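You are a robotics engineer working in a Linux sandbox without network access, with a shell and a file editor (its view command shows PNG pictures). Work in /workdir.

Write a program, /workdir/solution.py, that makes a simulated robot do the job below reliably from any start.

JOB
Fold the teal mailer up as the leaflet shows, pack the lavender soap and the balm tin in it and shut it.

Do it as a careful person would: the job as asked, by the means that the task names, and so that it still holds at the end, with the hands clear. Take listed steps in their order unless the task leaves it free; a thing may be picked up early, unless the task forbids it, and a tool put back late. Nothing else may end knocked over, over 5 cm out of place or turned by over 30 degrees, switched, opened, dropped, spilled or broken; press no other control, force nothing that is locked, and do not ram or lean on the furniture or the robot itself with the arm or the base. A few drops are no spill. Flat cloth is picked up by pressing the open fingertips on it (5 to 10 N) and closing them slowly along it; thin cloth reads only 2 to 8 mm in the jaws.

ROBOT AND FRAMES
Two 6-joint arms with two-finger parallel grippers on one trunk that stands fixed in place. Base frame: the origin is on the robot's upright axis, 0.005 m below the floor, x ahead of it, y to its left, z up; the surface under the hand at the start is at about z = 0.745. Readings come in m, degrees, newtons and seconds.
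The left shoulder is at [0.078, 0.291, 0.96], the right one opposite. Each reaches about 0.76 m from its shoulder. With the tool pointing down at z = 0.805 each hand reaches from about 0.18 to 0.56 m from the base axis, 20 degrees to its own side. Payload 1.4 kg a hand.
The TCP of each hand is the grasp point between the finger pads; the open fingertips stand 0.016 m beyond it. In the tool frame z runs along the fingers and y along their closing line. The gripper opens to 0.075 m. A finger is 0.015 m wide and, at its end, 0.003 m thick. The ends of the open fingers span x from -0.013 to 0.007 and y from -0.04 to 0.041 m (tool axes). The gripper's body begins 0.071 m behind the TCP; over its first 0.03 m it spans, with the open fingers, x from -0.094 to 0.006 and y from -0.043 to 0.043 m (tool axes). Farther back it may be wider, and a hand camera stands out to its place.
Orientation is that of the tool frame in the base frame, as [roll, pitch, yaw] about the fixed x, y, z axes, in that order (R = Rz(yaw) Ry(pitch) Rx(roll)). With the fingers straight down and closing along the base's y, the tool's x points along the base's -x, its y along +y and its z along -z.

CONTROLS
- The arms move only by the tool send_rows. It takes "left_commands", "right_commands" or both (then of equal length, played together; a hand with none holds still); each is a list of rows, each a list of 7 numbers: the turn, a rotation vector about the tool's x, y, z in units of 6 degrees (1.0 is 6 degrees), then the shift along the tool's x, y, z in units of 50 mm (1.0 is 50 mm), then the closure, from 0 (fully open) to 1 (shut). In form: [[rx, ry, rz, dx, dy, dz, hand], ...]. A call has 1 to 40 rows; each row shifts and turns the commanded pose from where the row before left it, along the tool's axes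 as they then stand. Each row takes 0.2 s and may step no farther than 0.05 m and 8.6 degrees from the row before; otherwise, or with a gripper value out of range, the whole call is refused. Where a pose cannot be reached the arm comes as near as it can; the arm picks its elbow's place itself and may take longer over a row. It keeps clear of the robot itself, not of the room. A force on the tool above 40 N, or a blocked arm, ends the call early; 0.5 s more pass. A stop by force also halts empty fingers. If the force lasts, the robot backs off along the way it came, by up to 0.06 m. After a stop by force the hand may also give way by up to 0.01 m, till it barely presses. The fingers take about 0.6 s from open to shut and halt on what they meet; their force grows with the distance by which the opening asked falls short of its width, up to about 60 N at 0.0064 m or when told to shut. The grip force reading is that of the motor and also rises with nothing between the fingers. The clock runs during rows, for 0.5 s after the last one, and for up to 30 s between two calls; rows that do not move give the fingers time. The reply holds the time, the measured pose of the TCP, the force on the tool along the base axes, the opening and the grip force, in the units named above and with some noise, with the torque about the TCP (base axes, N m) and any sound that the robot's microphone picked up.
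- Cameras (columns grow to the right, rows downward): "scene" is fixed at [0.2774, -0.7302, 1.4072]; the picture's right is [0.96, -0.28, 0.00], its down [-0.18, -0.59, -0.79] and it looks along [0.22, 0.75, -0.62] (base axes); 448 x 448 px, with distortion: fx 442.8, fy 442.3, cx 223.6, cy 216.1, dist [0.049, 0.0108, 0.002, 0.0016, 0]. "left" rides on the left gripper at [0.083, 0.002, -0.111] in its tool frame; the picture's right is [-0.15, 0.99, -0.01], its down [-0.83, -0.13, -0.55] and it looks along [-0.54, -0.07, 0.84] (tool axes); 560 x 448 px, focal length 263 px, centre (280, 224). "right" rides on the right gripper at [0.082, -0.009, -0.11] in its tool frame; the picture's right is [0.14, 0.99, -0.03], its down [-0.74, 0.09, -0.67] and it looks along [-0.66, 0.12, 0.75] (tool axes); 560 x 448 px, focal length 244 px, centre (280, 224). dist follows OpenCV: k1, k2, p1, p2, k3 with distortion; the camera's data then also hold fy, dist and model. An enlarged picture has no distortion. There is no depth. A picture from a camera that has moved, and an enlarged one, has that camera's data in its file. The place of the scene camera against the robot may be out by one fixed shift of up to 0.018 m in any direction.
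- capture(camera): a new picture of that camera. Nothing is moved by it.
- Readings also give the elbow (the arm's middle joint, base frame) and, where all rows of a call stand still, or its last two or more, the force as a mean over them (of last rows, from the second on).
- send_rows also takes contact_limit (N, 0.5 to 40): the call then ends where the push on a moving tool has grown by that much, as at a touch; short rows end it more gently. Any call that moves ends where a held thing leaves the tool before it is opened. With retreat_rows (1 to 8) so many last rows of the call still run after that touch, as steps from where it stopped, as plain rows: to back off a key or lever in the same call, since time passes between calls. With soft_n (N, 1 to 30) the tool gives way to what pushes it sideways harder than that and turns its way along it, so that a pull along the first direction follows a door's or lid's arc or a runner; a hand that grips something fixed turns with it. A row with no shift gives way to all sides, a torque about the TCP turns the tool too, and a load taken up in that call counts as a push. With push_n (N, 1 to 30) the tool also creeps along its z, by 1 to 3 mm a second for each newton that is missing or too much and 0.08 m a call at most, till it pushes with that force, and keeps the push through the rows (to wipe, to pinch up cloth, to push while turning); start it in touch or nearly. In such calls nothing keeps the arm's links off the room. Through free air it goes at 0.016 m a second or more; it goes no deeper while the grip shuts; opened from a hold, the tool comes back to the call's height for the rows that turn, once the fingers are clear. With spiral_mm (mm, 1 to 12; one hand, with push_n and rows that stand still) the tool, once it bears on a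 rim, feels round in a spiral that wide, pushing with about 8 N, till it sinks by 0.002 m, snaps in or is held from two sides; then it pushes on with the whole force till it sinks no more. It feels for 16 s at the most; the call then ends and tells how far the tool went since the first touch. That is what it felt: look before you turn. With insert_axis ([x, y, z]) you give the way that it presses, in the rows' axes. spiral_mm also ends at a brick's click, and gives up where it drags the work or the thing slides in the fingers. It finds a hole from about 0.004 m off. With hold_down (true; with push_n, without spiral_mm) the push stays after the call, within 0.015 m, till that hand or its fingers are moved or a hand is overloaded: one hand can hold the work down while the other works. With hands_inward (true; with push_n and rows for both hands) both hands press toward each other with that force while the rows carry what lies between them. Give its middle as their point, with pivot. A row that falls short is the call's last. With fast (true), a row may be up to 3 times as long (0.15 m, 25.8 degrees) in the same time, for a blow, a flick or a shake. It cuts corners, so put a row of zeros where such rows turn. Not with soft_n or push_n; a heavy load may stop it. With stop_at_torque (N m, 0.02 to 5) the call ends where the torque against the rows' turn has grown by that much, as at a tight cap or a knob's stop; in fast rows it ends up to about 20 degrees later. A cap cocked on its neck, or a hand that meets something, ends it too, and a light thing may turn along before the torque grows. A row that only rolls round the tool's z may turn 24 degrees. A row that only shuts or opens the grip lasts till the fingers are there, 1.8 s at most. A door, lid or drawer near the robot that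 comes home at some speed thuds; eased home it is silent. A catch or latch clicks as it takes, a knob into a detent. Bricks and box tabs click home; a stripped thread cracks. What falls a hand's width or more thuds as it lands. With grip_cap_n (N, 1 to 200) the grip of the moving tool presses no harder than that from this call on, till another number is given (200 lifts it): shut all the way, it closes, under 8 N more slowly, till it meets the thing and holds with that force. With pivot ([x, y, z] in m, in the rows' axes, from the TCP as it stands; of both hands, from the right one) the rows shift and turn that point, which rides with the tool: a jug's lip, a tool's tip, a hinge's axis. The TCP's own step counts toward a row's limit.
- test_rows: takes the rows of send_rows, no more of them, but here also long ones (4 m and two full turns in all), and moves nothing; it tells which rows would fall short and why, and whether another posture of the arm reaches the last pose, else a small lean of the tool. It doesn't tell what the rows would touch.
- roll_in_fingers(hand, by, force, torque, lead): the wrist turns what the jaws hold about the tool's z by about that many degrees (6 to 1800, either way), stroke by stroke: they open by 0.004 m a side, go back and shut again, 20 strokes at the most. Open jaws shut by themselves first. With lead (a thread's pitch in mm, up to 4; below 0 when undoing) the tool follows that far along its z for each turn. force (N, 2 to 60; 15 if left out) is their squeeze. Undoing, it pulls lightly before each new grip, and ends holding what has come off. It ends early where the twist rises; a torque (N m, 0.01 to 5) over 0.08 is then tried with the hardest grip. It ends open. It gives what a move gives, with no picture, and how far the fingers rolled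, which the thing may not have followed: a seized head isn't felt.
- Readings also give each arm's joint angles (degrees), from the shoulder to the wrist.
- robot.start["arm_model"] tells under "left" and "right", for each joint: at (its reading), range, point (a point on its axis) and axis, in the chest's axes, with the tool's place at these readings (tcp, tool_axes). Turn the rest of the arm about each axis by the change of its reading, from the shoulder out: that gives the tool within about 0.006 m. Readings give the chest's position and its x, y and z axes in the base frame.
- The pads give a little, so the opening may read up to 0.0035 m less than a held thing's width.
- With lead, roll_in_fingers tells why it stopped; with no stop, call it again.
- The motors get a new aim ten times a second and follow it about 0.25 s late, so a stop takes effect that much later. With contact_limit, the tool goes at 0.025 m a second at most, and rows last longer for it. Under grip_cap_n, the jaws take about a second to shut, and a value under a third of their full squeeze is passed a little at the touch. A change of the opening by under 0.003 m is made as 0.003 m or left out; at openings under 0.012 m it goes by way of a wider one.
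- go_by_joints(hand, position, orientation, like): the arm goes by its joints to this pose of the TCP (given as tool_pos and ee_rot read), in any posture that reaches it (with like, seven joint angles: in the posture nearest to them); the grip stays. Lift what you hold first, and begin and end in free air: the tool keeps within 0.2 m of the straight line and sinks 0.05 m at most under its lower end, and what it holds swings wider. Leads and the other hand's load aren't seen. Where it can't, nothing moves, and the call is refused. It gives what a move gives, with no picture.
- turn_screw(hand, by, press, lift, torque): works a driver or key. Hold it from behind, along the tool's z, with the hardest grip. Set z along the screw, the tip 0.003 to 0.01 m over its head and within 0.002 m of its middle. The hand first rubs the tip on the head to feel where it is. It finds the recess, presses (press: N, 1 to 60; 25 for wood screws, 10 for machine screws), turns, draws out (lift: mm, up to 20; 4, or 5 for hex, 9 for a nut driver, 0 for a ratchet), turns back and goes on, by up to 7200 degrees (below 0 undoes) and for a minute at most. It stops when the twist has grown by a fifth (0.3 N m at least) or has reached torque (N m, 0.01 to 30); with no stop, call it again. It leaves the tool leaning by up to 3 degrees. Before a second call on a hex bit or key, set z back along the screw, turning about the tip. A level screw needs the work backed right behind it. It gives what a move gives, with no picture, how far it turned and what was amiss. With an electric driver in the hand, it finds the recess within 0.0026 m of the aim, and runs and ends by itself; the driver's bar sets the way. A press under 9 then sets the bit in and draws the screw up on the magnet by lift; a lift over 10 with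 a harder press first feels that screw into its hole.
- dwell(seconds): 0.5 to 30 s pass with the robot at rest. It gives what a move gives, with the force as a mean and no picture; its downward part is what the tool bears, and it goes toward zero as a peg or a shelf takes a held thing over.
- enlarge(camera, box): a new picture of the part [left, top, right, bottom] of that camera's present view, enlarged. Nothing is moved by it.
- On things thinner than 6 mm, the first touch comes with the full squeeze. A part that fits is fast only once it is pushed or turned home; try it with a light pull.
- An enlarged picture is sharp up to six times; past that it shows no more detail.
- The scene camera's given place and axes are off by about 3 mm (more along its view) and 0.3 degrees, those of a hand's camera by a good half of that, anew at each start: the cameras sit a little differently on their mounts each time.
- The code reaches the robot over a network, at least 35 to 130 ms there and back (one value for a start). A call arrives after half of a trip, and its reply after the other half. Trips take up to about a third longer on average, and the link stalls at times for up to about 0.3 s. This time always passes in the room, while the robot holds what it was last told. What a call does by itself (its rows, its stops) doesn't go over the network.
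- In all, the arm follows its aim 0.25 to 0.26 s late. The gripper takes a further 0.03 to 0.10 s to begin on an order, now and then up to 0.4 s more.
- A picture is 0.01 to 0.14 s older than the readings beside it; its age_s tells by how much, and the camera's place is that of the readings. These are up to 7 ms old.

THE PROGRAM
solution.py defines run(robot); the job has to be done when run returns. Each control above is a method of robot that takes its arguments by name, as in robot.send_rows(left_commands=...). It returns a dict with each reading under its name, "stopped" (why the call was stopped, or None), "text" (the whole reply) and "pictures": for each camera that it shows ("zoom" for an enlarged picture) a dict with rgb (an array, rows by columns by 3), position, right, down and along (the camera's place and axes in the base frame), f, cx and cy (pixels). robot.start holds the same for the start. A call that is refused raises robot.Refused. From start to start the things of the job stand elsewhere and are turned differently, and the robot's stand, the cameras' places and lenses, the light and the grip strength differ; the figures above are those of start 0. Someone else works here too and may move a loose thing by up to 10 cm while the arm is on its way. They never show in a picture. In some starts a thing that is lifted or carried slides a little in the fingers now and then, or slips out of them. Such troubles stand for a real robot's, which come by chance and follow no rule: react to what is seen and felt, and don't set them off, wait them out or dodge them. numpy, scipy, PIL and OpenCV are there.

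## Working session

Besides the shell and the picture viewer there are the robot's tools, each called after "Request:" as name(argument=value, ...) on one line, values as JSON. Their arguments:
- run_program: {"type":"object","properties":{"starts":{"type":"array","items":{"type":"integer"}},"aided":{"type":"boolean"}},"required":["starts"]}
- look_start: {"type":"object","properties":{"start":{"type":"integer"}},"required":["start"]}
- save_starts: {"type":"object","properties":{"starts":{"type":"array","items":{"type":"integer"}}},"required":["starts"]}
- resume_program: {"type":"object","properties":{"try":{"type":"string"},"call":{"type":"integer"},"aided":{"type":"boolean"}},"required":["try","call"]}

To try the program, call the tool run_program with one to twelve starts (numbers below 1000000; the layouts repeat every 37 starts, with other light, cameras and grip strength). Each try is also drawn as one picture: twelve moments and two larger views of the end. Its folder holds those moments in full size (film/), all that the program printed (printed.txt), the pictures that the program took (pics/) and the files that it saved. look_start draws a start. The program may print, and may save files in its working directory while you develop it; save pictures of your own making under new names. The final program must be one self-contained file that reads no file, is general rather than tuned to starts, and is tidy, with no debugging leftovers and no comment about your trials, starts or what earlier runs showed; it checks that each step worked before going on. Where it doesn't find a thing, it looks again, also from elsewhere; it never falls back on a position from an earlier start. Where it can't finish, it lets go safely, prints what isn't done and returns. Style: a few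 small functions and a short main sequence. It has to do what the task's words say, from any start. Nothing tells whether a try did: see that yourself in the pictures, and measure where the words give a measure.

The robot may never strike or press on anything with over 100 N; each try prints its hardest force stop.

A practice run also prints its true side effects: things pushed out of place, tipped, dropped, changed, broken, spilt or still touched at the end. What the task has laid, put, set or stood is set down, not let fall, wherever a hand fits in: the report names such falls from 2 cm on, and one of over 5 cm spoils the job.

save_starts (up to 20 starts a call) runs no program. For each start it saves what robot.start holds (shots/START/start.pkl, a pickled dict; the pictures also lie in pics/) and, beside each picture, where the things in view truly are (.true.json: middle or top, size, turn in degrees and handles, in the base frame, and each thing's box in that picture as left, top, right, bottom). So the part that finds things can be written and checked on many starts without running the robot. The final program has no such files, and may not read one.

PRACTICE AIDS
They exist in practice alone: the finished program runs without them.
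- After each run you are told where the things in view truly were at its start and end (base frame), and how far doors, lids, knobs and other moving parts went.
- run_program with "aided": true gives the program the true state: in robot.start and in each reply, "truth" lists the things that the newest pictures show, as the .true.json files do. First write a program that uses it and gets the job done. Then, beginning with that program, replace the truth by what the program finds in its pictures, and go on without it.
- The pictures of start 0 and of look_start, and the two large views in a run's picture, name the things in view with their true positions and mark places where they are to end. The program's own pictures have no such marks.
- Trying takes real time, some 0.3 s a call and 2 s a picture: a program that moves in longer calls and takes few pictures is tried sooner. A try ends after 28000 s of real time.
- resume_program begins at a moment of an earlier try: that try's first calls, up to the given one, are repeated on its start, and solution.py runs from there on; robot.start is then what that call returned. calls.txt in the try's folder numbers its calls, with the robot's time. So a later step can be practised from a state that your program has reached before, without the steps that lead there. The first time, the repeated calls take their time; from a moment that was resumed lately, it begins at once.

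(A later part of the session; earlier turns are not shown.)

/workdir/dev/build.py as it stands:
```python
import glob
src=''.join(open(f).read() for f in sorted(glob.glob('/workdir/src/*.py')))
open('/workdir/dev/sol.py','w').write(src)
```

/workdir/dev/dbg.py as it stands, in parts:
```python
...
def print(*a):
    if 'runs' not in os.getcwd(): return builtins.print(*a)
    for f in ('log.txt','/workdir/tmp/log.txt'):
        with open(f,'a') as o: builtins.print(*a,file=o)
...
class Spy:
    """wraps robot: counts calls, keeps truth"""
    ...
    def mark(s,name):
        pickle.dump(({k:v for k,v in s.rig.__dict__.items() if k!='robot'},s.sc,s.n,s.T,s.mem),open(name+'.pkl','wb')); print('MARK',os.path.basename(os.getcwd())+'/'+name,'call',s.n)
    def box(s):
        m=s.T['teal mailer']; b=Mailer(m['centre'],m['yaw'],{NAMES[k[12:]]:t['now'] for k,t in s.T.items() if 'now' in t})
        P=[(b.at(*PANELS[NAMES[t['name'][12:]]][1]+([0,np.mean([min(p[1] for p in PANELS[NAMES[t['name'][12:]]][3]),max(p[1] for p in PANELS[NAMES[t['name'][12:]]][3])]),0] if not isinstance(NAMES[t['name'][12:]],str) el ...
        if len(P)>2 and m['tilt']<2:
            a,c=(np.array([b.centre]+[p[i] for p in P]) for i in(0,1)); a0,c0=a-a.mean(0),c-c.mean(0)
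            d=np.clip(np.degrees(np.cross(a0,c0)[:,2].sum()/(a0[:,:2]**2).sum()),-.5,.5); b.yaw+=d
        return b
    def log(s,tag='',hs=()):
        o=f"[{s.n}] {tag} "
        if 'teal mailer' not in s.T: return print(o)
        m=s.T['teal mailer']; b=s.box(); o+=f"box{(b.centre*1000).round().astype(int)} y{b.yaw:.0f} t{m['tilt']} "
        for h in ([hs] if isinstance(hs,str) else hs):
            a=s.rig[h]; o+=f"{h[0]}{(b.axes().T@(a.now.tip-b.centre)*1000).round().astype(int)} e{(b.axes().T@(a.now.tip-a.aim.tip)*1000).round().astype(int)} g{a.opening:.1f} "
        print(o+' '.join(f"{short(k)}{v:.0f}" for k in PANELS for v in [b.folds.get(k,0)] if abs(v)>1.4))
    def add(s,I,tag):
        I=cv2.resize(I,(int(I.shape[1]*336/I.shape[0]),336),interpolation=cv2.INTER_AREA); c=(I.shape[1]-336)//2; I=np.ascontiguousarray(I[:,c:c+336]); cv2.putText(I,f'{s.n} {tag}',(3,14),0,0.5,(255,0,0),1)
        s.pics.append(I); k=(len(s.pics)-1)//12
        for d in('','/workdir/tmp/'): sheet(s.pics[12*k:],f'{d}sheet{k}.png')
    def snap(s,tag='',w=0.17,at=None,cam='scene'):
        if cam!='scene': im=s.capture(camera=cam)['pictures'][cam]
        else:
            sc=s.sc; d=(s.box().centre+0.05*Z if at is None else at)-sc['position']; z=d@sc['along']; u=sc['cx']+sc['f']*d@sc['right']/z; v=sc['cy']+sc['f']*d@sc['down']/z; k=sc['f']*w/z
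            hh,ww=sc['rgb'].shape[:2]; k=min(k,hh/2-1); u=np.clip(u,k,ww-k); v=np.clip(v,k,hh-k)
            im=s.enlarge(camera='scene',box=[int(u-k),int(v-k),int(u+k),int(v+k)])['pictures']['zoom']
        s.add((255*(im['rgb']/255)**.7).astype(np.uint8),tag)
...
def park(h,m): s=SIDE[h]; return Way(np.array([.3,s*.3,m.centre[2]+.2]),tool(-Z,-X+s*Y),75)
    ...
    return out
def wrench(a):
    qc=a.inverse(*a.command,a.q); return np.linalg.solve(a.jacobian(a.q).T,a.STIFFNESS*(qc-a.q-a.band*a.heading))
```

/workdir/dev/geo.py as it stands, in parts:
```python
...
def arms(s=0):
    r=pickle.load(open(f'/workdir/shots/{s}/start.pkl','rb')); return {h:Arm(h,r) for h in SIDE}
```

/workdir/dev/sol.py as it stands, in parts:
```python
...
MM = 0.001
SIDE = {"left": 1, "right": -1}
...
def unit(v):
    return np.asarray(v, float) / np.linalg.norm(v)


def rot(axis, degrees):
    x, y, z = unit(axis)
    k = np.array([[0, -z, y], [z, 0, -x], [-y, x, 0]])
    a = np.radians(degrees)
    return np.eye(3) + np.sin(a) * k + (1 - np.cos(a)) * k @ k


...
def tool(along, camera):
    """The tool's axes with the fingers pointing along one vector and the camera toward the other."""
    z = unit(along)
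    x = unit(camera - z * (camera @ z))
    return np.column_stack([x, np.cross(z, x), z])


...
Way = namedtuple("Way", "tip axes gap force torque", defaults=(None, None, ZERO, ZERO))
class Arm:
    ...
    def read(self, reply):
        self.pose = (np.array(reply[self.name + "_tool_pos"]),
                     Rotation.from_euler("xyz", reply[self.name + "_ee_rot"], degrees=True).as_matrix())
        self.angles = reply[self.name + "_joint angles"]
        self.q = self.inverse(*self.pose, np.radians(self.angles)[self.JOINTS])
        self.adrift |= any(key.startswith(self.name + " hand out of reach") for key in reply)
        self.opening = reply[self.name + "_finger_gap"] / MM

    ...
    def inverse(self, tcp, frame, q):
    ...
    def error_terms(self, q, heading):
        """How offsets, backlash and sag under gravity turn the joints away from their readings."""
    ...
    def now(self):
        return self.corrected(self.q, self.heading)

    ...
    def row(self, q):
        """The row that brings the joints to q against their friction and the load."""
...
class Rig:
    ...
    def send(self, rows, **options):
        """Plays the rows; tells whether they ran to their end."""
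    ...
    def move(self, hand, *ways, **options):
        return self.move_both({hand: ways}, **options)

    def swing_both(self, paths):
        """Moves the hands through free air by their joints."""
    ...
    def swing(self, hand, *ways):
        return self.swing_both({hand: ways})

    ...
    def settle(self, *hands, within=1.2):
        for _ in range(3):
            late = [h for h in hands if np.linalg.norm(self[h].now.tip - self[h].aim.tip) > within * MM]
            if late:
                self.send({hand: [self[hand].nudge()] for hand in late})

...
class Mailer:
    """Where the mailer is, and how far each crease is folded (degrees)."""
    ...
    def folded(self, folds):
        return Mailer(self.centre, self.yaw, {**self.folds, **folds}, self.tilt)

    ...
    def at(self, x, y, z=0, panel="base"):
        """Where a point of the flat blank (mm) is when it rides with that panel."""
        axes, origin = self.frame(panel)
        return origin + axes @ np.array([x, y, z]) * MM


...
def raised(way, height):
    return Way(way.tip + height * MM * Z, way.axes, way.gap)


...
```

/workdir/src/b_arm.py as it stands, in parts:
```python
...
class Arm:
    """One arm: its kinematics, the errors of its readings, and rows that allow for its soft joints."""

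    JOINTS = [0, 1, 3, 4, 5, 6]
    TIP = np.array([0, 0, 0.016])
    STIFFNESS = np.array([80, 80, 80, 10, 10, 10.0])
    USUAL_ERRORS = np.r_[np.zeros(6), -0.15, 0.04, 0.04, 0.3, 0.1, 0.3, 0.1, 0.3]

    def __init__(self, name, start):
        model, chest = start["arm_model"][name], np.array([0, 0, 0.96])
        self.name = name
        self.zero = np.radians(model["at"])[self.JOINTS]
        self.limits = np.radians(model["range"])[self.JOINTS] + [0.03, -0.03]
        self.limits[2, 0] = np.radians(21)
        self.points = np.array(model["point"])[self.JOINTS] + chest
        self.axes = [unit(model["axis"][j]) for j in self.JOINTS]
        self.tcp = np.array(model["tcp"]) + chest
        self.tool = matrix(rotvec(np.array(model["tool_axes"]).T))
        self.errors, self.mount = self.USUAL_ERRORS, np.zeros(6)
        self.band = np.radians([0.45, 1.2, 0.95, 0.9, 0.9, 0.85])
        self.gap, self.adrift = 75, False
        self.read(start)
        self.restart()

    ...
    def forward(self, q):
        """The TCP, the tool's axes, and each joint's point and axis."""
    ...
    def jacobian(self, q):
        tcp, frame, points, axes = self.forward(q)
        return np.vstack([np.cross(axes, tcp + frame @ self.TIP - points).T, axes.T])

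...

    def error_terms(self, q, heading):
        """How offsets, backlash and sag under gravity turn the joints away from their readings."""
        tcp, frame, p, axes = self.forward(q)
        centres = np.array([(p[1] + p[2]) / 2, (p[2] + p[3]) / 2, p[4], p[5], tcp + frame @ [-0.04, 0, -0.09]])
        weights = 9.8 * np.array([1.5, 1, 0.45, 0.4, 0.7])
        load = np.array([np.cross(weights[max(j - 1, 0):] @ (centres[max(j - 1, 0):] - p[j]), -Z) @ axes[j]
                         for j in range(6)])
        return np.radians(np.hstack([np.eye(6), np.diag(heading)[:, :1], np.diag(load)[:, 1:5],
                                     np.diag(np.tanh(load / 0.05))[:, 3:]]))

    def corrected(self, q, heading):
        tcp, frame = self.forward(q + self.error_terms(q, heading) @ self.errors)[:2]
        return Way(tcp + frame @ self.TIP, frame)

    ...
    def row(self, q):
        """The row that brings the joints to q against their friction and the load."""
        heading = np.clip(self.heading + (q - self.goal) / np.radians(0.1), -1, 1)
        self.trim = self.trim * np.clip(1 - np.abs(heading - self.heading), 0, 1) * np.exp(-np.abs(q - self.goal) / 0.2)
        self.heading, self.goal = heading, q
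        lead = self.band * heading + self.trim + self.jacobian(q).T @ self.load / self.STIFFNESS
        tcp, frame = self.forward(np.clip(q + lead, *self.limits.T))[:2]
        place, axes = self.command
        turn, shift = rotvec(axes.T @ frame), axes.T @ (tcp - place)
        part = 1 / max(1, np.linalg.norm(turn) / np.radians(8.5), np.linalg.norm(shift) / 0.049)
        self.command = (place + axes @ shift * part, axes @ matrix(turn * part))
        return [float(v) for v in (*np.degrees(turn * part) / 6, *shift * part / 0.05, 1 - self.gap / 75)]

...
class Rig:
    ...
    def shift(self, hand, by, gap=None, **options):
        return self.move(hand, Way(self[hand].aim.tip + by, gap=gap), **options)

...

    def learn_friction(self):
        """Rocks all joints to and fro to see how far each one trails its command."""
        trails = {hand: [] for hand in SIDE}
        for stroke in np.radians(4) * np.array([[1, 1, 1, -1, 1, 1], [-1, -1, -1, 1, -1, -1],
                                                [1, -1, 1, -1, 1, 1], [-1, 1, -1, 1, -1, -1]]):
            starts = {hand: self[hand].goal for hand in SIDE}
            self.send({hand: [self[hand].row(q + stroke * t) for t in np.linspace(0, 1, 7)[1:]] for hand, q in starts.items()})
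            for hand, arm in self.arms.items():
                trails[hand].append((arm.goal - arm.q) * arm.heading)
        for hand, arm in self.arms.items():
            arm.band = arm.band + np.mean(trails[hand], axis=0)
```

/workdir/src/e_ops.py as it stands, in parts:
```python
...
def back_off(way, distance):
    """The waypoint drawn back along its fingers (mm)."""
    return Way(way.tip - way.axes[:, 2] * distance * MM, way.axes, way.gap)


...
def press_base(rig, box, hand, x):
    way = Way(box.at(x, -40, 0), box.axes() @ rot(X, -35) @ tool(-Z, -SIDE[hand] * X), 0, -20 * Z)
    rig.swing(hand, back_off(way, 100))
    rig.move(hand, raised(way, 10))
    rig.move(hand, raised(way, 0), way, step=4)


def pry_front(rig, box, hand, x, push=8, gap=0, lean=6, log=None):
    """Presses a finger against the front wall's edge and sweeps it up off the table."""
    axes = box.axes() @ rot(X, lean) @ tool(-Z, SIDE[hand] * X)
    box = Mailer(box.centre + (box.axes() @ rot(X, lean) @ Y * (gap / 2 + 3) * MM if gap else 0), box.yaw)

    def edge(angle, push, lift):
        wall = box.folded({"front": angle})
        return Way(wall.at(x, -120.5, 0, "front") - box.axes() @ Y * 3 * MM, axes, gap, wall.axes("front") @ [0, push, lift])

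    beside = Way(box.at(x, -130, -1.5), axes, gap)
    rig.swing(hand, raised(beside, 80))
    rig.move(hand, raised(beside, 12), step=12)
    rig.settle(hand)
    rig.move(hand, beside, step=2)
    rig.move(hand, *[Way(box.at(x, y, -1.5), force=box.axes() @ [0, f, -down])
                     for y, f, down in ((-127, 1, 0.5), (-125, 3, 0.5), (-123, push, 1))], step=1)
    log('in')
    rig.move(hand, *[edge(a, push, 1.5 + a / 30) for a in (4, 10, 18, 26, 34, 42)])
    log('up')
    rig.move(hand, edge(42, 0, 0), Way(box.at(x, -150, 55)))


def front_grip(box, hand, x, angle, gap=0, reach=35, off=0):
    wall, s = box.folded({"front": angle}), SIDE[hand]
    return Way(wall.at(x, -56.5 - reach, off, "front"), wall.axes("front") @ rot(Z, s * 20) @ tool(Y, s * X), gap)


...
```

```bash
cd /workdir && cat > solution.py <<'E'
import sys; sys.path.insert(0,'/workdir/dev')
from dbg import *
def run(robot):
    d=Spy(robot,'026_start0/a'); rig=d.rig; m=d.box(); h='left'; o='right'; x=-28; B=m.axes()
    rig.move(o,Way(None,force=-28*Z))
    def L(t): d.log(f'{t} {B.T@d.r[h+"_wrist_force"]} {B.T@wrench(rig[h])[:3]} z{(rig[h].now.tip-m.centre)[2]*1e3:.1f} F={d.box().folds["front"]}',h)
    def zoom():
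        im=d.enlarge(camera=h,box=[220,150,360,290])['pictures']['zoom']; d.add((255*(im['rgb']/255)**.6).astype(np.uint8),'')
    axes=B@rot(X,3)@tool(-Z,X); beside=Way(m.at(x,-128,-1.5),axes,0)
    rig.swing(h,raised(beside,80)); rig.move(h,raised(beside,10),step=12); rig.settle(h); rig.move(h,beside,beside._replace(force=-3*Z),step=2); L('down'); zoom()
    for y,f in ((-126,4),(-124,8),(-123,14)):
        rig.move(h,Way(m.at(x,y,-1.5),force=B@[0,f,-3]),step=.5); L('in')
    zoom()
    for up in (-1,1,2,3,4,5,6,7,8,10):
        rig.move(h,Way(None,force=B@[0,14,up])); L(f'up {up}')
        if up in(4,7): zoom(); d.dwell(seconds=2); rig[h].read(d.r); L('dwell')
        if (B.T@(rig[h].now.tip-m.centre))[1]>-.1: break
E
```

```text
(no output)
```

Request:
resume_program(try="026_start0", call=110, aided=true)

```text
start 0: the program ran to its end; ended at 233 s after 26 calls; force stops 0; side effects: gift is still touched; gift front is still touched; picture: runs/027_start0/film.png
truly, at the start (base frame, m): teal mailer middle [0.424, 0.087, 0.747], turned 111.0 degrees; lavender soap middle [0.304, -0.266, 0.756], turned 176.0 degrees; teal mailer inside top [0.421, 0.086, 0.748], turned 111.0 degrees; balm tin middle [0.436, 0.391, 0.754], turned -72.0 degrees; teal mailer right back ear middle [0.304, 0.159, 0.747], turned to 0.0 degrees (shut 90.0, open 0.0); teal mailer right lid wing middle [0.224, 0.119, 0.747], turned to 0.0 degrees (shut 90.0, open 0.0); teal mailer right outer wall middle [0.382, 0.201, 0.747], turned to -0.0 degrees (shut 90.0, open 0.0); teal mailer right wall top middle [0.369, 0.234, 0.747], turned to 0.0 degrees (shut 90.0, open 0.0); teal mailer back wall middle [0.341, 0.056, 0.747], turned to -0.0 degrees (shut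 90.0, open 0.0); teal mailer left lid wing middle [0.295, -0.07, 0.747], turned to 0.0 degrees (shut 90.0, open 0.0); teal mailer right inner wall middle [0.357, 0.267, 0.747], turned to 0.0 degrees (shut 90.0, open 0.0); teal mailer lid middle [0.259, 0.025, 0.747], turned to -0.0 degrees (shut 90.0, open 0.0); teal mailer tuck flap middle [0.181, -0.005, 0.747], turned to -0.0 degrees (shut 90.0, open 0.0); teal mailer left back ear middle [0.381, -0.047, 0.747], turned to 0.0 degrees (shut 90.0, open 0.0); teal mailer right front ear middle [0.468, 0.221, 0.747], turned to -0.0 degrees (shut 90.0, open 0.0); teal mailer front wall middle [0.507, 0.119, 0.747], turned to 0.0 degrees (shut 90.0, open 0.0)
truly, at the end (base frame, m): teal mailer middle [0.377, 0.059, 0.747], turned 154.0 degrees; lavender soap middle [0.475, -0.416, 0.756], turned 143.0 degrees; teal mailer inside top [0.375, 0.055, 0.748], turned 154.0 degrees; balm tin middle [0.436, 0.391, 0.754], turned -72.0 degrees; teal mailer front wall middle [0.416, 0.138, 0.751], turned to 7.4 degrees (shut 90.0, open 0.0); teal mailer left front ear middle [0.514, 0.09, 0.751], turned to 0.0 degrees (shut 90.0, open 0.0); teal mailer left outer wall middle [0.486, 0.006, 0.747], turned to 0.0 degrees (shut 90.0, open 0.0); teal mailer back wall middle [0.338, -0.021, 0.747], turned to -0.0 degrees (shut 90.0, open 0.0); teal mailer left wall top middle [0.518, -0.009, 0.747], turned to 0.1 degrees (shut 90.0, open 0.0); teal mailer right front ear middle [0.316, 0.185, 0.751], turned to 0.0 degrees (shut 90.0, open 0.0); teal mailer left back ear middle [0.438, -0.068, 0.747], turned to 0.1 degrees (shut 90.0, open 0.0); teal mailer right outer wall middle [0.268, 0.112, 0.747], turned to 0.2 degrees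 (shut 90.0, open 0.0); teal mailer left inner wall middle [0.55, -0.025, 0.747], turned to 0.1 degrees (shut 90.0, open 0.0); teal mailer right back ear middle [0.24, 0.028, 0.747], turned to 0.1 degrees (shut 90.0, open 0.0); teal mailer right wall top middle [0.236, 0.127, 0.747], turned to 0.1 degrees (shut 90.0, open 0.0); teal mailer lid middle [0.3, -0.1, 0.747], turned to 0.2 degrees (shut 90.0, open 0.0)
truly, parts that move: teal mailer right back ear turns from 90 (shut) to 0 (open) degrees: 0 at the start, 0 to 0.1 on the way, 0.1 at the end; teal mailer right lid wing turns from 90 (shut) to 0 (open) degrees: 0 at the start, 0 to 0 on the way, 0 at the end; teal mailer right outer wall turns from 90 (shut) to 0 (open) degrees: -0 at the start, -0 to 0.2 on the way, 0.2 at the end; teal mailer right wall top turns from 90 (shut) to 0 (open) degrees: 0 at the start, 0 to 0.1 on the way, 0.1 at the end; teal mailer back wall turns from 90 (shut) to 0 (open) degrees: -0 at the start, -0 to -0 on the way, -0 at the end; teal mailer left lid wing turns from 90 (shut) to 0 (open) degrees: 0 at the start, 0 to 0.1 on the way, 0.1 at the end; teal mailer right inner wall turns from 90 (shut) to 0 (open) degrees: 0 at the start, 0 to 0 on the way, 0 at the end; teal mailer lid turns from 90 (shut) to 0 (open) degrees: -0 at the start, -0 to 0.2 on the way, 0.2 at the end
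```

```bash
cd /workdir && cat tmp/log.txt
```

```text
[117] down [-0.5  0.8  9.6] [-10.6  -1.2  -2.6] z-2.7 F=0.0 box[383  72 747] y154 t0 l[ -28 -130   -3] e[ 0 -2 -1] g0.0 
[119] in [-1.  -4.7  7.7] [-6.9  2.6 -2.7] z-2.2 F=0.0 box[383  72 747] y154 t0 l[ -28 -126   -2] e[ 0  0 -1] g0.0 
[120] in [-2.5 -6.5  5.9] [-6.3  5.5 -2.9] z-1.8 F=-0.0 box[383  72 747] y154 t0 l[ -29 -118   -2] e[0 6 0] g0.0 
[121] in [ -1.2 -12.8   5.7] [-7.4 11.2 -3. ] z-1.6 F=0.0 box[383  72 747] y154 t0 l[ -28 -116   -2] e[0 7 0] g0.0 
[123] up -1 [-1.2 -9.8  0. ] [-6.1  9.2 -1. ] z-1.3 F=0.1 box[379  63 747] y154 t0 l[ -28 -117   -1] e[ 0 16  0] g0.0 
[124] up 1 [-0.6 -9.6 -0.3] [-5.   8.4  0.8] z-0.6 F=0.2 box[377  59 747] y154 t0 l[ -28 -117   -1] e[ 0 20  1] g0.0 
[125] up 2 [ 0.  -8.5 -0.2] [-5.2  8.4  1.7] z-0.5 F=0.2 box[377  59 747] y154 t0 l[ -28 -118   -1] e[ 0 20  1] g0.0 
[126] up 3 [-1.8 -9.4  0.2] [-7.3  8.2  2.7] z-0.4 F=0.2 box[377  59 747] y154 t0 l[ -28 -118    0] e[ 0 20  1] g0.0 
[127] up 4 [-0.8 -8.5 -1.1] [-7.3  8.2  3.7] z-0.3 F=0.2 box[377  59 747] y154 t0 l[ -28 -118    0] e[ 0 20  1] g0.0 
[129] dwell [ 0.3 -8.9 -0.7] [-7.3  8.2  3.6] z-0.2 F=0.2 box[377  59 747] y154 t0 l[ -28 -118    0] e[ 0 20  1] g0.0 
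[130] up 5 [-1.4 -9.7 -0.6] [-7.3  8.2  4.6] z-0.2 F=0.2 box[377  59 747] y154 t0 l[ -28 -118    0] e[ 0 20  1] g0.0 
[131] up 6 [ -2.1 -10.1  -1. ] [-6.5  8.2  5.4] z0.5 F=0.9 box[377  59 747] y154 t0 l[ -28 -118    0] e[ 0 20  2] g0.0 
[132] up 7 [-1.6 -8.9 -1.1] [-6.7  8.3  5.9] z1.7 F=1.6 box[377  59 747] y154 t0 l[ -28 -118    2] e[ 0 20  3] g0.0 F2
[134] dwell [-1.  -8.8 -1.6] [-7.3  8.2  5.9] z1.9 F=1.7 box[377  59 747] y154 t0 l[ -28 -118    2] e[ 0 20  3] g0.0 F2
[135] up 8 [-1.5 -9.4 -1.7] [-7.   8.2  6.3] z3.5 F=3.3 box[377  59 747] y154 t0 l[ -28 -117    3] e[ 0 20  5] g0.0 F3
[136] up 10 [-0.5 -8.7 -2. ] [-9.7  7.7  6.6] z8.2 F=7.4 box[377  59 747] y154 t0 l[ -28 -117    8] e[ 0 20 10] g0.0 F7
```

View /workdir/tmp/sheet0.png

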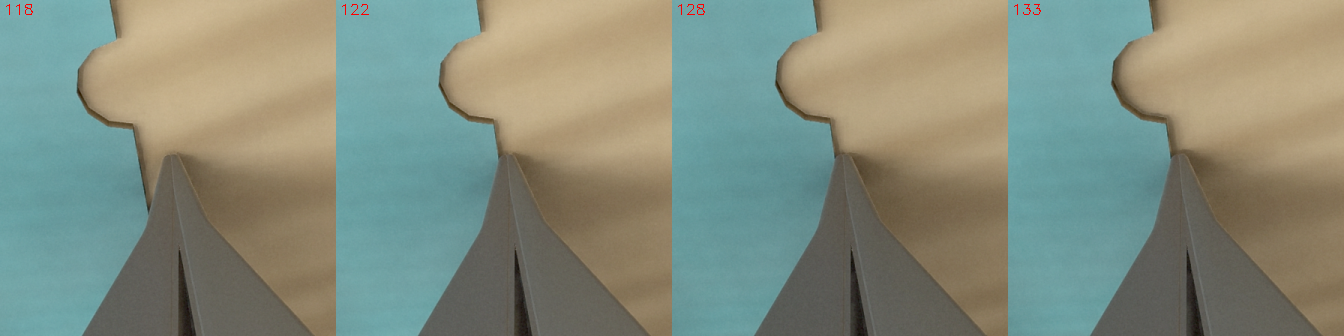

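```bash
cd /workdir && cat > solution.py <<'E'
import sys; sys.path.insert(0,'/workdir/dev')
from dbg import *
def run(robot):
    d=Spy(robot,'026_start0/a'); rig=d.rig; m=d.box(); h='left'; o='right'; x=-28; B=m.axes()
    rig.move(o,Way(None,force=-26*Z))
    def L(t): d.log(f'{t} {d.box().axes("front").T@d.r[h+"_wrist_force"]} {d.box().axes("front").T@(rig[h].now.tip-d.box().at(x,-121.5,0,"front"))*1e3} F={d.box().folds["front"]}',h)
    axes=B@rot(X,0)@tool(-Z,X)
    for rate in (8,4,2,1):
        m=d.box(); beside=Way(m.at(x,-128,-1.5),axes,0)
        rig.move(h,raised(beside,50)); rig.move(h,raised(beside,10),step=12); rig.settle(h); rig.move(h,beside,beside._replace(force=-1*Z),step=2)
        rig.move(h,*[Way(m.at(x,y,-1.5),force=B@[0,f,-1]) for y,f in ((-124,4),(-119,9))],step=1); L('in')
        def edge(a,push=9):
            w=m.folded({'front':a}); return Way(w.at(x,-119,-1,'front'),B@rot(X,-a/3)@tool(-Z,X),0,w.axes('front')@[0,push,min(a/3,1.5)])
        cur=0
        for A in (8,16,32,48):
            rig.move(h,*[edge(a) for a in np.arange(cur+rate,A+.1,rate)],*[edge(A)]*3); cur=A; L(f'{rate} {A}')
            if d.box().folds['front']<A/3: break
        rig.move(h,edge(cur,0),Way(m.at(x,-150,60))); L('off')
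        if d.box().folds['front']>5: break
E
```

```text
(no output)
```

Request:
resume_program(try="026_start0", call=110, aided=true)

```text
start 0: the program ran to its end; ended at 255 s after 32 calls; force stops 0; side effects: gift is still touched; picture: runs/028_start0/film.png
truly, at the start (base frame, m): teal mailer middle [0.424, 0.087, 0.747], turned 111.0 degrees; lavender soap middle [0.304, -0.266, 0.756], turned 176.0 degrees; teal mailer inside top [0.421, 0.086, 0.748], turned 111.0 degrees; balm tin middle [0.436, 0.391, 0.754], turned -72.0 degrees; teal mailer right back ear middle [0.304, 0.159, 0.747], turned to 0.0 degrees (shut 90.0, open 0.0); teal mailer right lid wing middle [0.224, 0.119, 0.747], turned to 0.0 degrees (shut 90.0, open 0.0); teal mailer right outer wall middle [0.382, 0.201, 0.747], turned to -0.0 degrees (shut 90.0, open 0.0); teal mailer right wall top middle [0.369, 0.234, 0.747], turned to 0.0 degrees (shut 90.0, open 0.0); teal mailer back wall middle [0.341, 0.056, 0.747], turned to -0.0 degrees (shut 90.0, open 0.0); teal mailer left lid wing middle [0.295, -0.07, 0.747], turned to 0.0 degrees (shut 90.0, open 0.0); teal mailer right inner wall middle [0.357, 0.267, 0.747], turned to 0.0 degrees (shut 90.0, open 0.0); teal mailer lid middle [0.259, 0.025, 0.747], turned to -0.0 degrees (shut 90.0, open 0.0); teal mailer tuck flap middle [0.181, -0.005, 0.747], turned to -0.0 degrees (shut 90.0, open 0.0); teal mailer left back ear middle [0.381, -0.047, 0.747], turned to 0.0 degrees (shut 90.0, open 0.0); teal mailer right front ear middle [0.468, 0.221, 0.747], turned to -0.0 degrees (shut 90.0, open 0.0); teal mailer front wall middle [0.507, 0.119, 0.747], turned to 0.0 degrees (shut 90.0, open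 0.0)
truly, at the end (base frame, m): teal mailer middle [0.38, 0.063, 0.747], turned 155.0 degrees; lavender soap middle [0.475, -0.416, 0.756], turned 143.0 degrees; teal mailer inside top [0.378, 0.059, 0.748], turned 155.0 degrees; balm tin middle [0.436, 0.391, 0.754], turned -72.0 degrees; teal mailer front wall middle [0.417, 0.143, 0.748], turned to 1.2 degrees (shut 90.0, open 0.0); teal mailer left outer wall middle [0.489, 0.011, 0.747], turned to 0.0 degrees (shut 90.0, open 0.0); teal mailer left front ear middle [0.516, 0.095, 0.748], turned to 0.0 degrees (shut 90.0, open 0.0); teal mailer back wall middle [0.342, -0.018, 0.747], turned to -0.0 degrees (shut 90.0, open 0.0); teal mailer left wall top middle [0.521, -0.004, 0.747], turned to 0.1 degrees (shut 90.0, open 0.0); teal mailer left back ear middle [0.442, -0.063, 0.747], turned to 0.1 degrees (shut 90.0, open 0.0); teal mailer right front ear middle [0.317, 0.189, 0.748], turned to 0.0 degrees (shut 90.0, open 0.0); teal mailer right outer wall middle [0.27, 0.114, 0.747], turned to 0.1 degrees (shut 90.0, open 0.0); teal mailer left inner wall middle [0.553, -0.019, 0.747], turned to 0.1 degrees (shut 90.0, open 0.0); teal mailer right back ear middle [0.243, 0.03, 0.747], turned to 0.1 degrees (shut 90.0, open 0.0); teal mailer right wall top middle [0.238, 0.13, 0.747], turned to 0.1 degrees (shut 90.0, open 0.0); teal mailer lid middle [0.304, -0.097, 0.747], turned to 0.2 degrees (shut 90.0, open 0.0)
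truly, parts that move: teal mailer right back ear turns from 90 (shut) to 0 (open) degrees: 0 at the start, 0 to 0.1 on the way, 0.1 at the end; teal mailer right lid wing turns from 90 (shut) to 0 (open) degrees: 0 at the start, 0 to 0 on the way, 0 at the end; teal mailer right outer wall turns from 90 (shut) to 0 (open) degrees: -0 at the start, -0 to 0.1 on the way, 0.1 at the end; teal mailer right wall top turns from 90 (shut) to 0 (open) degrees: 0 at the start, 0 to 0.1 on the way, 0.1 at the end; teal mailer back wall turns from 90 (shut) to 0 (open) degrees: -0 at the start, -0 to -0 on the way, -0 at the end; teal mailer left lid wing turns from 90 (shut) to 0 (open) degrees: 0 at the start, 0 to 0 on the way, 0 at the end; teal mailer right inner wall turns from 90 (shut) to 0 (open) degrees: 0 at the start, 0 to 0 on the way, 0 at the end; teal mailer lid turns from 90 (shut) to 0 (open) degrees: -0 at the start, -0 to 0.2 on the way, 0.2 at the end
```

```bash
cd /workdir && cat tmp/log.txt
```

```text
[116] in [-1.4 -7.6  3.5] [-0.3  3.  -1.5] F=-0.0 box[382  69 747] y154 t0 l[ -28 -118   -2] e[-1  4  0] g0.0 
[117] 8 8 [-2.5 -8.8 -1.5] [ 0.8  2.9 -0.5] F=0.2 box[380  63 747] y155 t0 l[ -27 -119    0] e[ 1  9 -8] g0.0 
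[118] off [-0.4 -0.1  0.2] [ -0.1 -38.5  53.2] F=0.4 box[380  63 747] y155 t0 l[ -28 -160   54] e[ 0  0 -6] g0.0 
[123] in [-2.2 -8.8  3.2] [-1.4  3.4 -2. ] F=0.3 box[380  63 747] y155 t0 l[ -29 -118   -2] e[-2  1  0] g0.0 
[124] 4 8 [-3.2 -9.8 -0.2] [-0.3  3.6 -1. ] F=0.6 box[380  63 747] y155 t0 l[ -28 -118    0] e[ 0  1 -8] g0.0 
[125] off [-0.6 -0.3 -0.4] [ -0.1 -33.4  52.7] F=0.8 box[380  63 747] y155 t0 l[ -28 -154   54] e[ 0 -4 -6] g0.0 
[131] in [ -1.2 -11.    0.5] [-0.5  4.  -1.6] F=0.3 box[380  63 747] y155 t0 l[ -29 -117   -1] e[-1  2  0] g0.0 
[132] 2 8 [-1.6 -9.3 -1.2] [ 0.4  3.7 -0.8] F=0.5 box[380  63 747] y155 t0 l[ -28 -118    0] e[ 1  1 -8] g0.0 
[133] off [-0.2  0.  -1.2] [  1.6 -32.1  51.9] F=0.6 box[380  63 747] y155 t0 l[ -26 -153   53] e[ 2 -3 -7] g0.0 
[140] in [-0.9 -8.   3.6] [-0.3  3.5 -2.2] F=0.6 box[380  63 747] y155 t0 l[ -28 -118   -2] e[0 1 0] g0.0 
[141] 1 8 [-2.4 -9.9 -1.7] [ 0.7  3.7 -1.4] F=1.0 box[380  63 747] y155 t0 l[ -27 -118    0] e[ 1  1 -8] g0.0 
[142] off [-0.  -0.2  0.1] [ -0.5 -32.2  49.9] F=1.2 box[380  63 747] y155 t0 l[ -28 -153   52] e[ 0 -3 -8] g0.0 
```

```bash
cd /workdir
cat > solution.py <<'E'
import sys; sys.path.insert(0,'/workdir/dev')
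from dbg import *
def run(robot):
    d=Spy(robot); rig=d.rig; m=Mailer((0,0,.75),0); D=[]; rng=np.random.default_rng(1)
    rig.swing_both({h:[park(h,m)] for h in SIDE})
    for x,y,z,az,side,fwd in((.3,.3,.2,135,0,0),(.37,.25,.12,180,45,0),(.48,.25,.1,170,0,0),(.4,.2,.1,120,0,0),(.55,.3,.12,180,0,25),(.45,.3,.1,180,0,35),(.4,.3,.12,180,-30,10),(.38,.2,.1,180,0,0),(.3,.3,.1,150,0,0)):
        rig.swing_both({h:[Way(np.array([x,s*y,.75+z]),rot(X,-s*side)@rot(Y,-fwd)@tool(-Z,rot(Z,s*az)@X))] for h,s in SIDE.items()})
        for i in range(4):
            dq=np.radians(3)*np.array([1,1,1,-1,1,1] if i==0 else [1,-1,1,-1,-1,-1]) if i%2==0 else -dq
            rig.send({h:[a.row(q0+dq*t) for t in np.linspace(0,1,7)[1:]] for h,a in rig.arms.items() for q0 in [a.goal.copy()]})
            for h,a in rig.arms.items(): D.append((h,a.q.copy(),a.inverse(*a.command,a.q),a.heading.copy(),d.r[h+'_wrist_force']))
    pickle.dump((D,rig.arms),open('D.pkl','wb'))
E
```

```text
(no output)
```

Request:
run_program(starts=[0,9], aided=true)

```text
start 0: the program ran to its end; ended at 85 s after 46 calls; force stops 0; side effects: none; picture: runs/029_start0/film.png
truly, at the start (base frame, m): teal mailer middle [0.424, 0.087, 0.747], turned 111.0 degrees; lavender soap middle [0.304, -0.266, 0.756], turned 176.0 degrees; teal mailer inside top [0.421, 0.086, 0.748], turned 111.0 degrees; balm tin middle [0.436, 0.391, 0.754], turned -72.0 degrees; teal mailer right back ear middle [0.304, 0.159, 0.747], turned to 0.0 degrees (shut 90.0, open 0.0); teal mailer right lid wing middle [0.224, 0.119, 0.747], turned to 0.0 degrees (shut 90.0, open 0.0); teal mailer right outer wall middle [0.382, 0.201, 0.747], turned to -0.0 degrees (shut 90.0, open 0.0); teal mailer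 right wall top middle [0.369, 0.234, 0.747], turned to 0.0 degrees (shut 90.0, open 0.0); teal mailer back wall middle [0.341, 0.056, 0.747], turned to -0.0 degrees (shut 90.0, open 0.0); teal mailer left lid wing middle [0.295, -0.07, 0.747], turned to 0.0 degrees (shut 90.0, open 0.0); teal mailer right inner wall middle [0.357, 0.267, 0.747], turned to 0.0 degrees (shut 90.0, open 0.0); teal mailer lid middle [0.259, 0.025, 0.747], turned to -0.0 degrees (shut 90.0, open 0.0); teal mailer tuck flap middle [0.181, -0.005, 0.747], turned to -0.0 degrees (shut 90.0, open 0.0); teal mailer left back ear middle [0.381, -0.047, 0.747], turned to 0.0 degrees (shut 90.0, open 0.0); teal mailer right front ear middle [0.468, 0.221, 0.747], turned to -0.0 degrees (shut 90.0, open 0.0); teal mailer front wall middle [0.507, 0.119, 0.747], turned to 0.0 degrees (shut 90.0, open 0.0)
truly, at the end (base frame, m): teal mailer middle [0.424, 0.087, 0.747], turned 111.0 degrees; lavender soap middle [0.304, -0.266, 0.756], turned 176.0 degrees; teal mailer inside top [0.421, 0.086, 0.748], turned 111.0 degrees; balm tin middle [0.436, 0.391, 0.754], turned -72.0 degrees; teal mailer right inner wall middle [0.357, 0.267, 0.747], turned to 0.0 degrees (shut 90.0, open 0.0); teal mailer right wall top middle [0.369, 0.234, 0.747], turned to 0.0 degrees (shut 90.0, open 0.0); teal mailer right outer wall middle [0.382, 0.201, 0.747], turned to -0.0 degrees (shut 90.0, open 0.0); teal mailer right back ear middle [0.304, 0.159, 0.747], turned to 0.0 degrees (shut 90.0, open 0.0); teal mailer right front ear middle [0.468, 0.221, 0.747], turned to -0.0 degrees (shut 90.0, open 0.0); teal mailer right lid wing middle [0.224, 0.119, 0.747], turned to 0.0 degrees (shut 90.0, open 0.0);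 teal mailer left lid wing middle [0.295, -0.07, 0.747], turned to 0.0 degrees (shut 90.0, open 0.0); teal mailer back wall middle [0.341, 0.056, 0.747], turned to -0.0 degrees (shut 90.0, open 0.0); teal mailer left back ear middle [0.381, -0.047, 0.747], turned to 0.0 degrees (shut 90.0, open 0.0); teal mailer front wall middle [0.507, 0.119, 0.747], turned to 0.0 degrees (shut 90.0, open 0.0); teal mailer lid middle [0.259, 0.025, 0.747], turned to -0.0 degrees (shut 90.0, open 0.0); teal mailer left inner wall middle [0.492, -0.092, 0.747], turned to 0.0 degrees (shut 90.0, open 0.0)
truly, parts that move: teal mailer right back ear turns from 90 (shut) to 0 (open) degrees: 0 at the start, 0 to 0 on the way, 0 at the end; teal mailer right lid wing turns from 90 (shut) to 0 (open) degrees: 0 at the start, 0 to 0 on the way, 0 at the end; teal mailer right outer wall turns from 90 (shut) to 0 (open) degrees: -0 at the start, -0 to -0 on the way, -0 at the end; teal mailer right wall top turns from 90 (shut) to 0 (open) degrees: 0 at the start, 0 to 0 on the way, 0 at the end; teal mailer back wall turns from 90 (shut) to 0 (open) degrees: -0 at the start, -0 to -0 on the way, -0 at the end; teal mailer left lid wing turns from 90 (shut) to 0 (open) degrees: 0 at the start, 0 to 0 on the way, 0 at the end; teal mailer right inner wall turns from 90 (shut) to 0 (open) degrees: 0 at the start, 0 to 0 on the way, 0 at the end; teal mailer lid turns from 90 (shut) to 0 (open) degrees: -0 at the start, -0 to -0 on the way, -0 at the end

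start 9: the program ran to its end; ended at 84 s after 46 calls; force stops 0; side effects: none; picture: runs/029_start9/film.png
truly, at the start (base frame, m): teal mailer middle [0.485, 0.068, 0.751], turned -70.0 degrees; lavender soap middle [0.592, -0.214, 0.761], turned -162.0 degrees; teal mailer inside top [0.489, 0.07, 0.752], turned -70.0 degrees; balm tin middle [0.588, 0.316, 0.758], turned 156.0 degrees; teal mailer left inner wall middle [0.418, 0.248, 0.751], turned to 0.0 degrees (shut 90.0, open 0.0); teal mailer left wall top middle [0.431, 0.215, 0.751], turned to 0.0 degrees (shut 90.0, open 0.0)
truly, at the end (base frame, m): teal mailer middle [0.485, 0.068, 0.751], turned -70.0 degrees; lavender soap middle [0.592, -0.214, 0.761], turned -162.0 degrees; teal mailer inside top [0.489, 0.07, 0.752], turned -70.0 degrees; balm tin middle [0.588, 0.316, 0.758], turned 156.0 degrees; teal mailer left inner wall middle [0.418, 0.248, 0.751], turned to 0.0 degrees (shut 90.0, open 0.0); teal mailer left wall top middle [0.431, 0.215, 0.751], turned to 0.0 degrees (shut 90.0, open 0.0); teal mailer left front ear middle [0.365, 0.141, 0.751], turned to -0.0 degrees (shut 90.0, open 0.0); teal mailer left outer wall middle [0.443, 0.182, 0.751], turned to -0.0 degrees (shut 90.0, open 0.0); teal mailer left back ear middle [0.529, 0.202, 0.751], turned to 0.0 degrees (shut 90.0, open 0.0); teal mailer right front ear middle [0.441, -0.065, 0.751], turned to -0.0 degrees (shut 90.0, open 0.0); teal mailer front wall middle [0.402, 0.038, 0.751], turned to 0.0 degrees (shut 90.0, open 0.0); teal mailer right inner wall middle [0.551, -0.112, 0.751], turned to 0.0 degrees (shut 90.0, open 0.0); teal mailer left lid wing middle [0.616, 0.224, 0.751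], turned to 0.0 degrees (shut 90.0, open 0.0); teal mailer right wall top middle [0.539, -0.079, 0.751], turned to 0.0 degrees (shut 90.0, open 0.0); teal mailer back wall middle [0.569, 0.099, 0.751], turned to -0.0 degrees (shut 90.0, open 0.0); teal mailer right outer wall middle [0.527, -0.045, 0.751], turned to -0.0 degrees (shut 90.0, open 0.0)
truly, parts that move: teal mailer left inner wall turns from 90 (shut) to 0 (open) degrees: 0 at the start, 0 to 0 on the way, 0 at the end; teal mailer left wall top turns from 90 (shut) to 0 (open) degrees: 0 at the start, 0 to 0 on the way, 0 at the end; teal mailer left front ear turns from 90 (shut) to 0 (open) degrees: -0 at the start, -0 to -0 on the way, -0 at the end; teal mailer left outer wall turns from 90 (shut) to 0 (open) degrees: -0 at the start, -0 to -0 on the way, -0 at the end; teal mailer left back ear turns from 90 (shut) to 0 (open) degrees: 0 at the start, 0 to 0 on the way, 0 at the end; teal mailer right front ear turns from 90 (shut) to 0 (open) degrees: -0 at the start, -0 to -0 on the way, -0 at the end; teal mailer front wall turns from 90 (shut) to 0 (open) degrees: 0 at the start, 0 to 0 on the way, 0 at the end; teal mailer right inner wall turns from 90 (shut) to 0 (open) degrees: 0 at the start, 0 to 0 on the way, 0 at the end
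```

```bash
cd /workdir && cat tmp/log.txt; cat > tmp/t1.py <<'E'
import sys,glob; sys.path.insert(0,'/workdir/dev')
from geo import *
np.set_printoptions(precision=2)
for f in sorted(glob.glob('/workdir/runs/*/D.pkl')):
    D,A=pickle.load(open(f,'rb')); print(f)
    for h in ('left',):
        d=[x for x in D if x[0]==h]; a=A[h]
        lag=np.degrees([x[2]-x[1] for x in d]).reshape(-1,4,6); hd=np.array([x[3] for x in d]).reshape(-1,4,6)
        g=np.array([np.r_[0,np.degrees(a.error_terms(x[1],x[3])[1:5,7:11]).diagonal(),0] for x in d]).reshape(-1,4,6).mean(1)
        for j in range(6):
            o=np.argsort(g[:,j]); print(h,j,'g   ',g[o,j]); print('     band',(lag*hd).mean(1)[o,j]); print('     bias',lag.mean(1)[o,j], 'sd',(lag-lag.mean(1)[:,None]-hd*(lag*hd).mean(1)[:,None])[...,j].std().round(2))
E
python3 tmp/t1.py
```

```text
/workdir/runs/029_start0/D.pkl
left 0 g    [0. 0. 0. 0. 0. 0. 0. 0. 0.]
     band [0.49 0.35 0.43 0.45 0.39 0.44 0.37 0.43 0.39]
     bias [0.16 0.06 0.16 0.12 0.09 0.14 0.07 0.07 0.12] sd 0.07
left 1 g    [ 5.24  5.7   6.82  8.33  8.56  8.75  9.05 10.82 11.52]
     band [0.95 0.91 1.2  1.38 1.42 1.33 1.49 1.69 1.75]
     bias [-0.18 -0.05 -0.01 -0.26 -0.17 -0.16 -0.11 -0.24 -0.4 ] sd 0.09
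left 2 g    [4.24 4.61 4.86 4.88 4.9  5.17 5.2  5.38 5.83]
     band [0.8  0.97 1.1  0.88 0.99 1.16 0.92 1.   0.93]
     bias [-0.12 -0.19 -0.22 -0.02 -0.41 -0.12 -0.13 -0.22 -0.26] sd 0.17
left 3 g    [-0.2   0.16  0.16  0.16  0.16  0.17  0.24  0.91  1.16]
     band [0.68 0.94 0.98 0.84 0.77 0.8  0.82 1.01 1.1 ]
     bias [-0.09 -0.13 -0.07 -0.16 -0.07  0.02 -0.24  0.   -0.2 ] sd 0.15
left 4 g    [-0.34 -0.01 -0.01 -0.01  0.    0.    0.    0.01  0.44]
     band [1.28 0.98 1.05 0.99 0.88 1.04 1.15 0.96 1.21]
     bias [ 0.22  0.17  0.18 -0.01  0.03  0.09  0.03 -0.02 -0.17] sd 0.08
left 5 g    [0. 0. 0. 0. 0. 0. 0. 0. 0.]
     band [0.8  0.75 0.89 0.79 0.9  0.83 0.89 0.8  0.87]
     bias [0.12 0.12 0.08 0.13 0.09 0.11 0.16 0.02 0.02] sd 0.11
/workdir/runs/029_start9/D.pkl
left 0 g    [0. 0. 0. 0. 0. 0. 0. 0. 0.]
     band [0.48 0.44 0.42 0.5  0.44 0.5  0.45 0.42 0.45]
     bias [-0.01 -0.01 -0.06 -0.02  0.01  0.01 -0.04 -0.    0.04] sd 0.13
left 1 g    [ 5.22  5.7   6.82  8.31  8.56  8.74  9.07 10.79 11.49]
     band [0.79 0.96 1.09 1.43 1.29 1.58 1.57 1.54 1.66]
     bias [ 0.01 -0.08 -0.   -0.08 -0.11 -0.04 -0.19 -0.04 -0.06] sd 0.12
left 2 g    [4.24 4.61 4.87 4.89 4.91 5.18 5.21 5.38 5.83]
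     band [0.96 0.87 0.97 1.02 0.9  1.03 1.14 0.96 0.94]
     bias [-0.12 -0.2  -0.25 -0.18  0.01 -0.44 -0.17 -0.22 -0.65] sd 0.17
left 3 g    [-0.2   0.16  0.16  0.17  0.17  0.17  0.24  0.91  1.16]
     band [1.03 1.04 1.03 0.91 0.95 1.08 1.   1.1  1.2 ]
     bias [-0.08 -0.12 -0.12  0.08 -0.29  0.03 -0.16  0.33 -0.22] sd 0.11
left 4 g    [-0.34 -0.02 -0.02 -0.01 -0.    0.    0.    0.01  0.44]
     band [1.18 0.89 0.93 0.99 0.9  1.   0.91 0.94 1.25]
     bias [ 0.13  0.02  0.11  0.12 -0.02  0.04  0.02 -0.02 -0.13] sd 0.1
left 5 g    [0. 0. 0. 0. 0. 0. 0. 0. 0.]
     band [0.7  0.76 0.65 0.81 0.67 0.92 0.83 0.72 0.86]
     bias [ 0.1   0.05  0.09  0.1   0.02  0.08 -0.21 -0.03  0.05] sd 0.12
```

```bash
cd /workdir
python3 - <<'E'
s=open('src/b_arm.py').read()
s=s.replace("""        self.band = np.radians([0.45, 1.2, 0.95, 0.9, 0.9, 0.85])
""","")
s=s.replace("""    USUAL_ERRORS""","""    IDLE_FRICTION = np.array([0.6, 0.36, 0.42, 0.15, 0.165, 0.14])
    LOAD_FRICTION = np.array([0.18, 0.18, 0.18, 0.1, 0.12, 0.12])
    USUAL_ERRORS""",1)
a=s.index("    def error_terms"); b=s.index("    def corrected")
s=s[:a]+'''    def gravity(self, q):
        """The torque of the arm's weight on each joint."""
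        tcp, frame, p, axes = self.forward(q)
        centres = np.array([(p[1] + p[2]) / 2, (p[2] + p[3]) / 2, p[4], p[5], tcp + frame @ [-0.04, 0, -0.09]])
        weights = 9.8 * np.array([1.5, 1, 0.45, 0.4, 0.7])
        moments = np.array([weights[max(j - 1, 0):] @ (centres[max(j - 1, 0):] - p[j]) for j in range(6)])
        return moments[:, 0] * axes[:, 1] - moments[:, 1] * axes[:, 0]

    def error_terms(self, q, heading):
        """How offsets, backlash and sag under gravity turn the joints away from their readings."""
        load = self.gravity(q)
        return np.radians(np.hstack([np.eye(6), np.diag(heading)[:, :1], np.diag(load)[:, 1:5],
                                     np.diag(np.tanh(load / 0.05))[:, 3:]]))

'''+s[b:]
s=s.replace("""        lead = self.band * heading + self.trim + self.jacobian(q).T @ self.load / self.STIFFNESS
""","""        torque = self.jacobian(q).T @ self.load
        friction = self.IDLE_FRICTION + self.LOAD_FRICTION * np.abs(torque - self.gravity(q))
        lead = (torque + friction * heading) / self.STIFFNESS + self.trim
""")
s=s[:s.index("\n    def learn_friction")]
open('src/b_arm.py','w').write(s)
s=open('src/e_ops.py').read()
a=s.index("def pry_front"); b=s.index("def front_grip")
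s=s[:a]+'''def pry(rig, hand, crease, edge, height, push, log=lambda t: 0):
    """Presses a fingertip against a flat flap's edge and lifts it about its crease."""
    out, length = unit(edge - crease), np.linalg.norm(edge - crease)
    axis = np.cross(out, Z)
    axes = tool(-Z, -np.sign(axis[0]) * axis)
    foot = edge - 1.5 * MM * Z
    beside = Way(foot + 8 * MM * out, axes, 0)
    rig.swing(hand, raised(beside, 70))
    rig.move(hand, raised(beside, 10), step=12)
    rig.settle(hand)
    rig.move(hand, beside, beside._replace(force=-Z), step=2)
    rig.move(hand, Way(foot + 2 * MM * out, force=-3 * out - Z), Way(foot - MM * out, force=-push * out - Z), step=1)
    log('in')
    last, angle = np.degrees(np.arcsin(height * MM / length)), 0
    for _ in range(12):
        ahead = np.degrees(14 * MM / length)
        force = rot(axis, angle + ahead / 2) @ (1.5 * Z - push * out)
        rig.move(hand, Way(crease + rot(axis, angle + ahead) @ (foot - MM * out - crease), rot(axis, angle / 3) @ axes, 0, force),
                 step=2.5)
        tip = rig[hand].now.tip - crease
        angle = np.degrees(np.arctan2(tip @ Z, tip @ out))
        log('up')
        if angle > last:
            break
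    rig.move(hand, Way(crease + tip), Way(edge + 25 * MM * out + tip[2] * Z))


'''+s[b:]
s=s.replace("0, -20 * Z)","0, -24 * Z)")
open('src/e_ops.py','w').write(s)
s=open('dev/dbg.py').read()
s=s[:s.index("def wrench")]
open('dev/dbg.py','w').write(s)
E
python3 dev/build.py
cat > solution.py <<'E'
import sys; sys.path.insert(0,'/workdir/dev')
from dbg import *
def run(robot):
    d=Spy(robot,'026_start0/a'); rig=d.rig; m=d.box(); h='left'; o='right'; x=-28; B=m.axes()
    def L(t): d.log(f'{t} {d.box().axes(pan).T@d.r[h+"_wrist_force"]}',h)
    pan='front'; pry(rig,h,m.at(x,-56.5),m.at(x,-121.5),35,8,L); L('off')
    def leave(o): rig.move(o,raised(rig[o].aim,0),back_off(rig[o].aim,100)); rig.swing(o,park(o,m))
    leave(o); m=d.box(); h,o=o,h
    way=Way(m.at(x,30,0),m.axes()@rot(X,25)@tool(-Z,X),0,-20*Z)
    rig.shift(o,.05*Z); rig.swing(o,raised(way,70)); rig.move(o,raised(way,10)); rig.move(o,raised(way,0),way,step=4); m=d.box()
    pan='tuck'; pry(rig,h,m.at(x,56.5),m.at(x,290.3),70,5,L); L('off'); print(d.box().at(0,290,0,'tuck')-m.centre); d.snap('',.3); d.mark('a')
E
```

```text
(no output)
```

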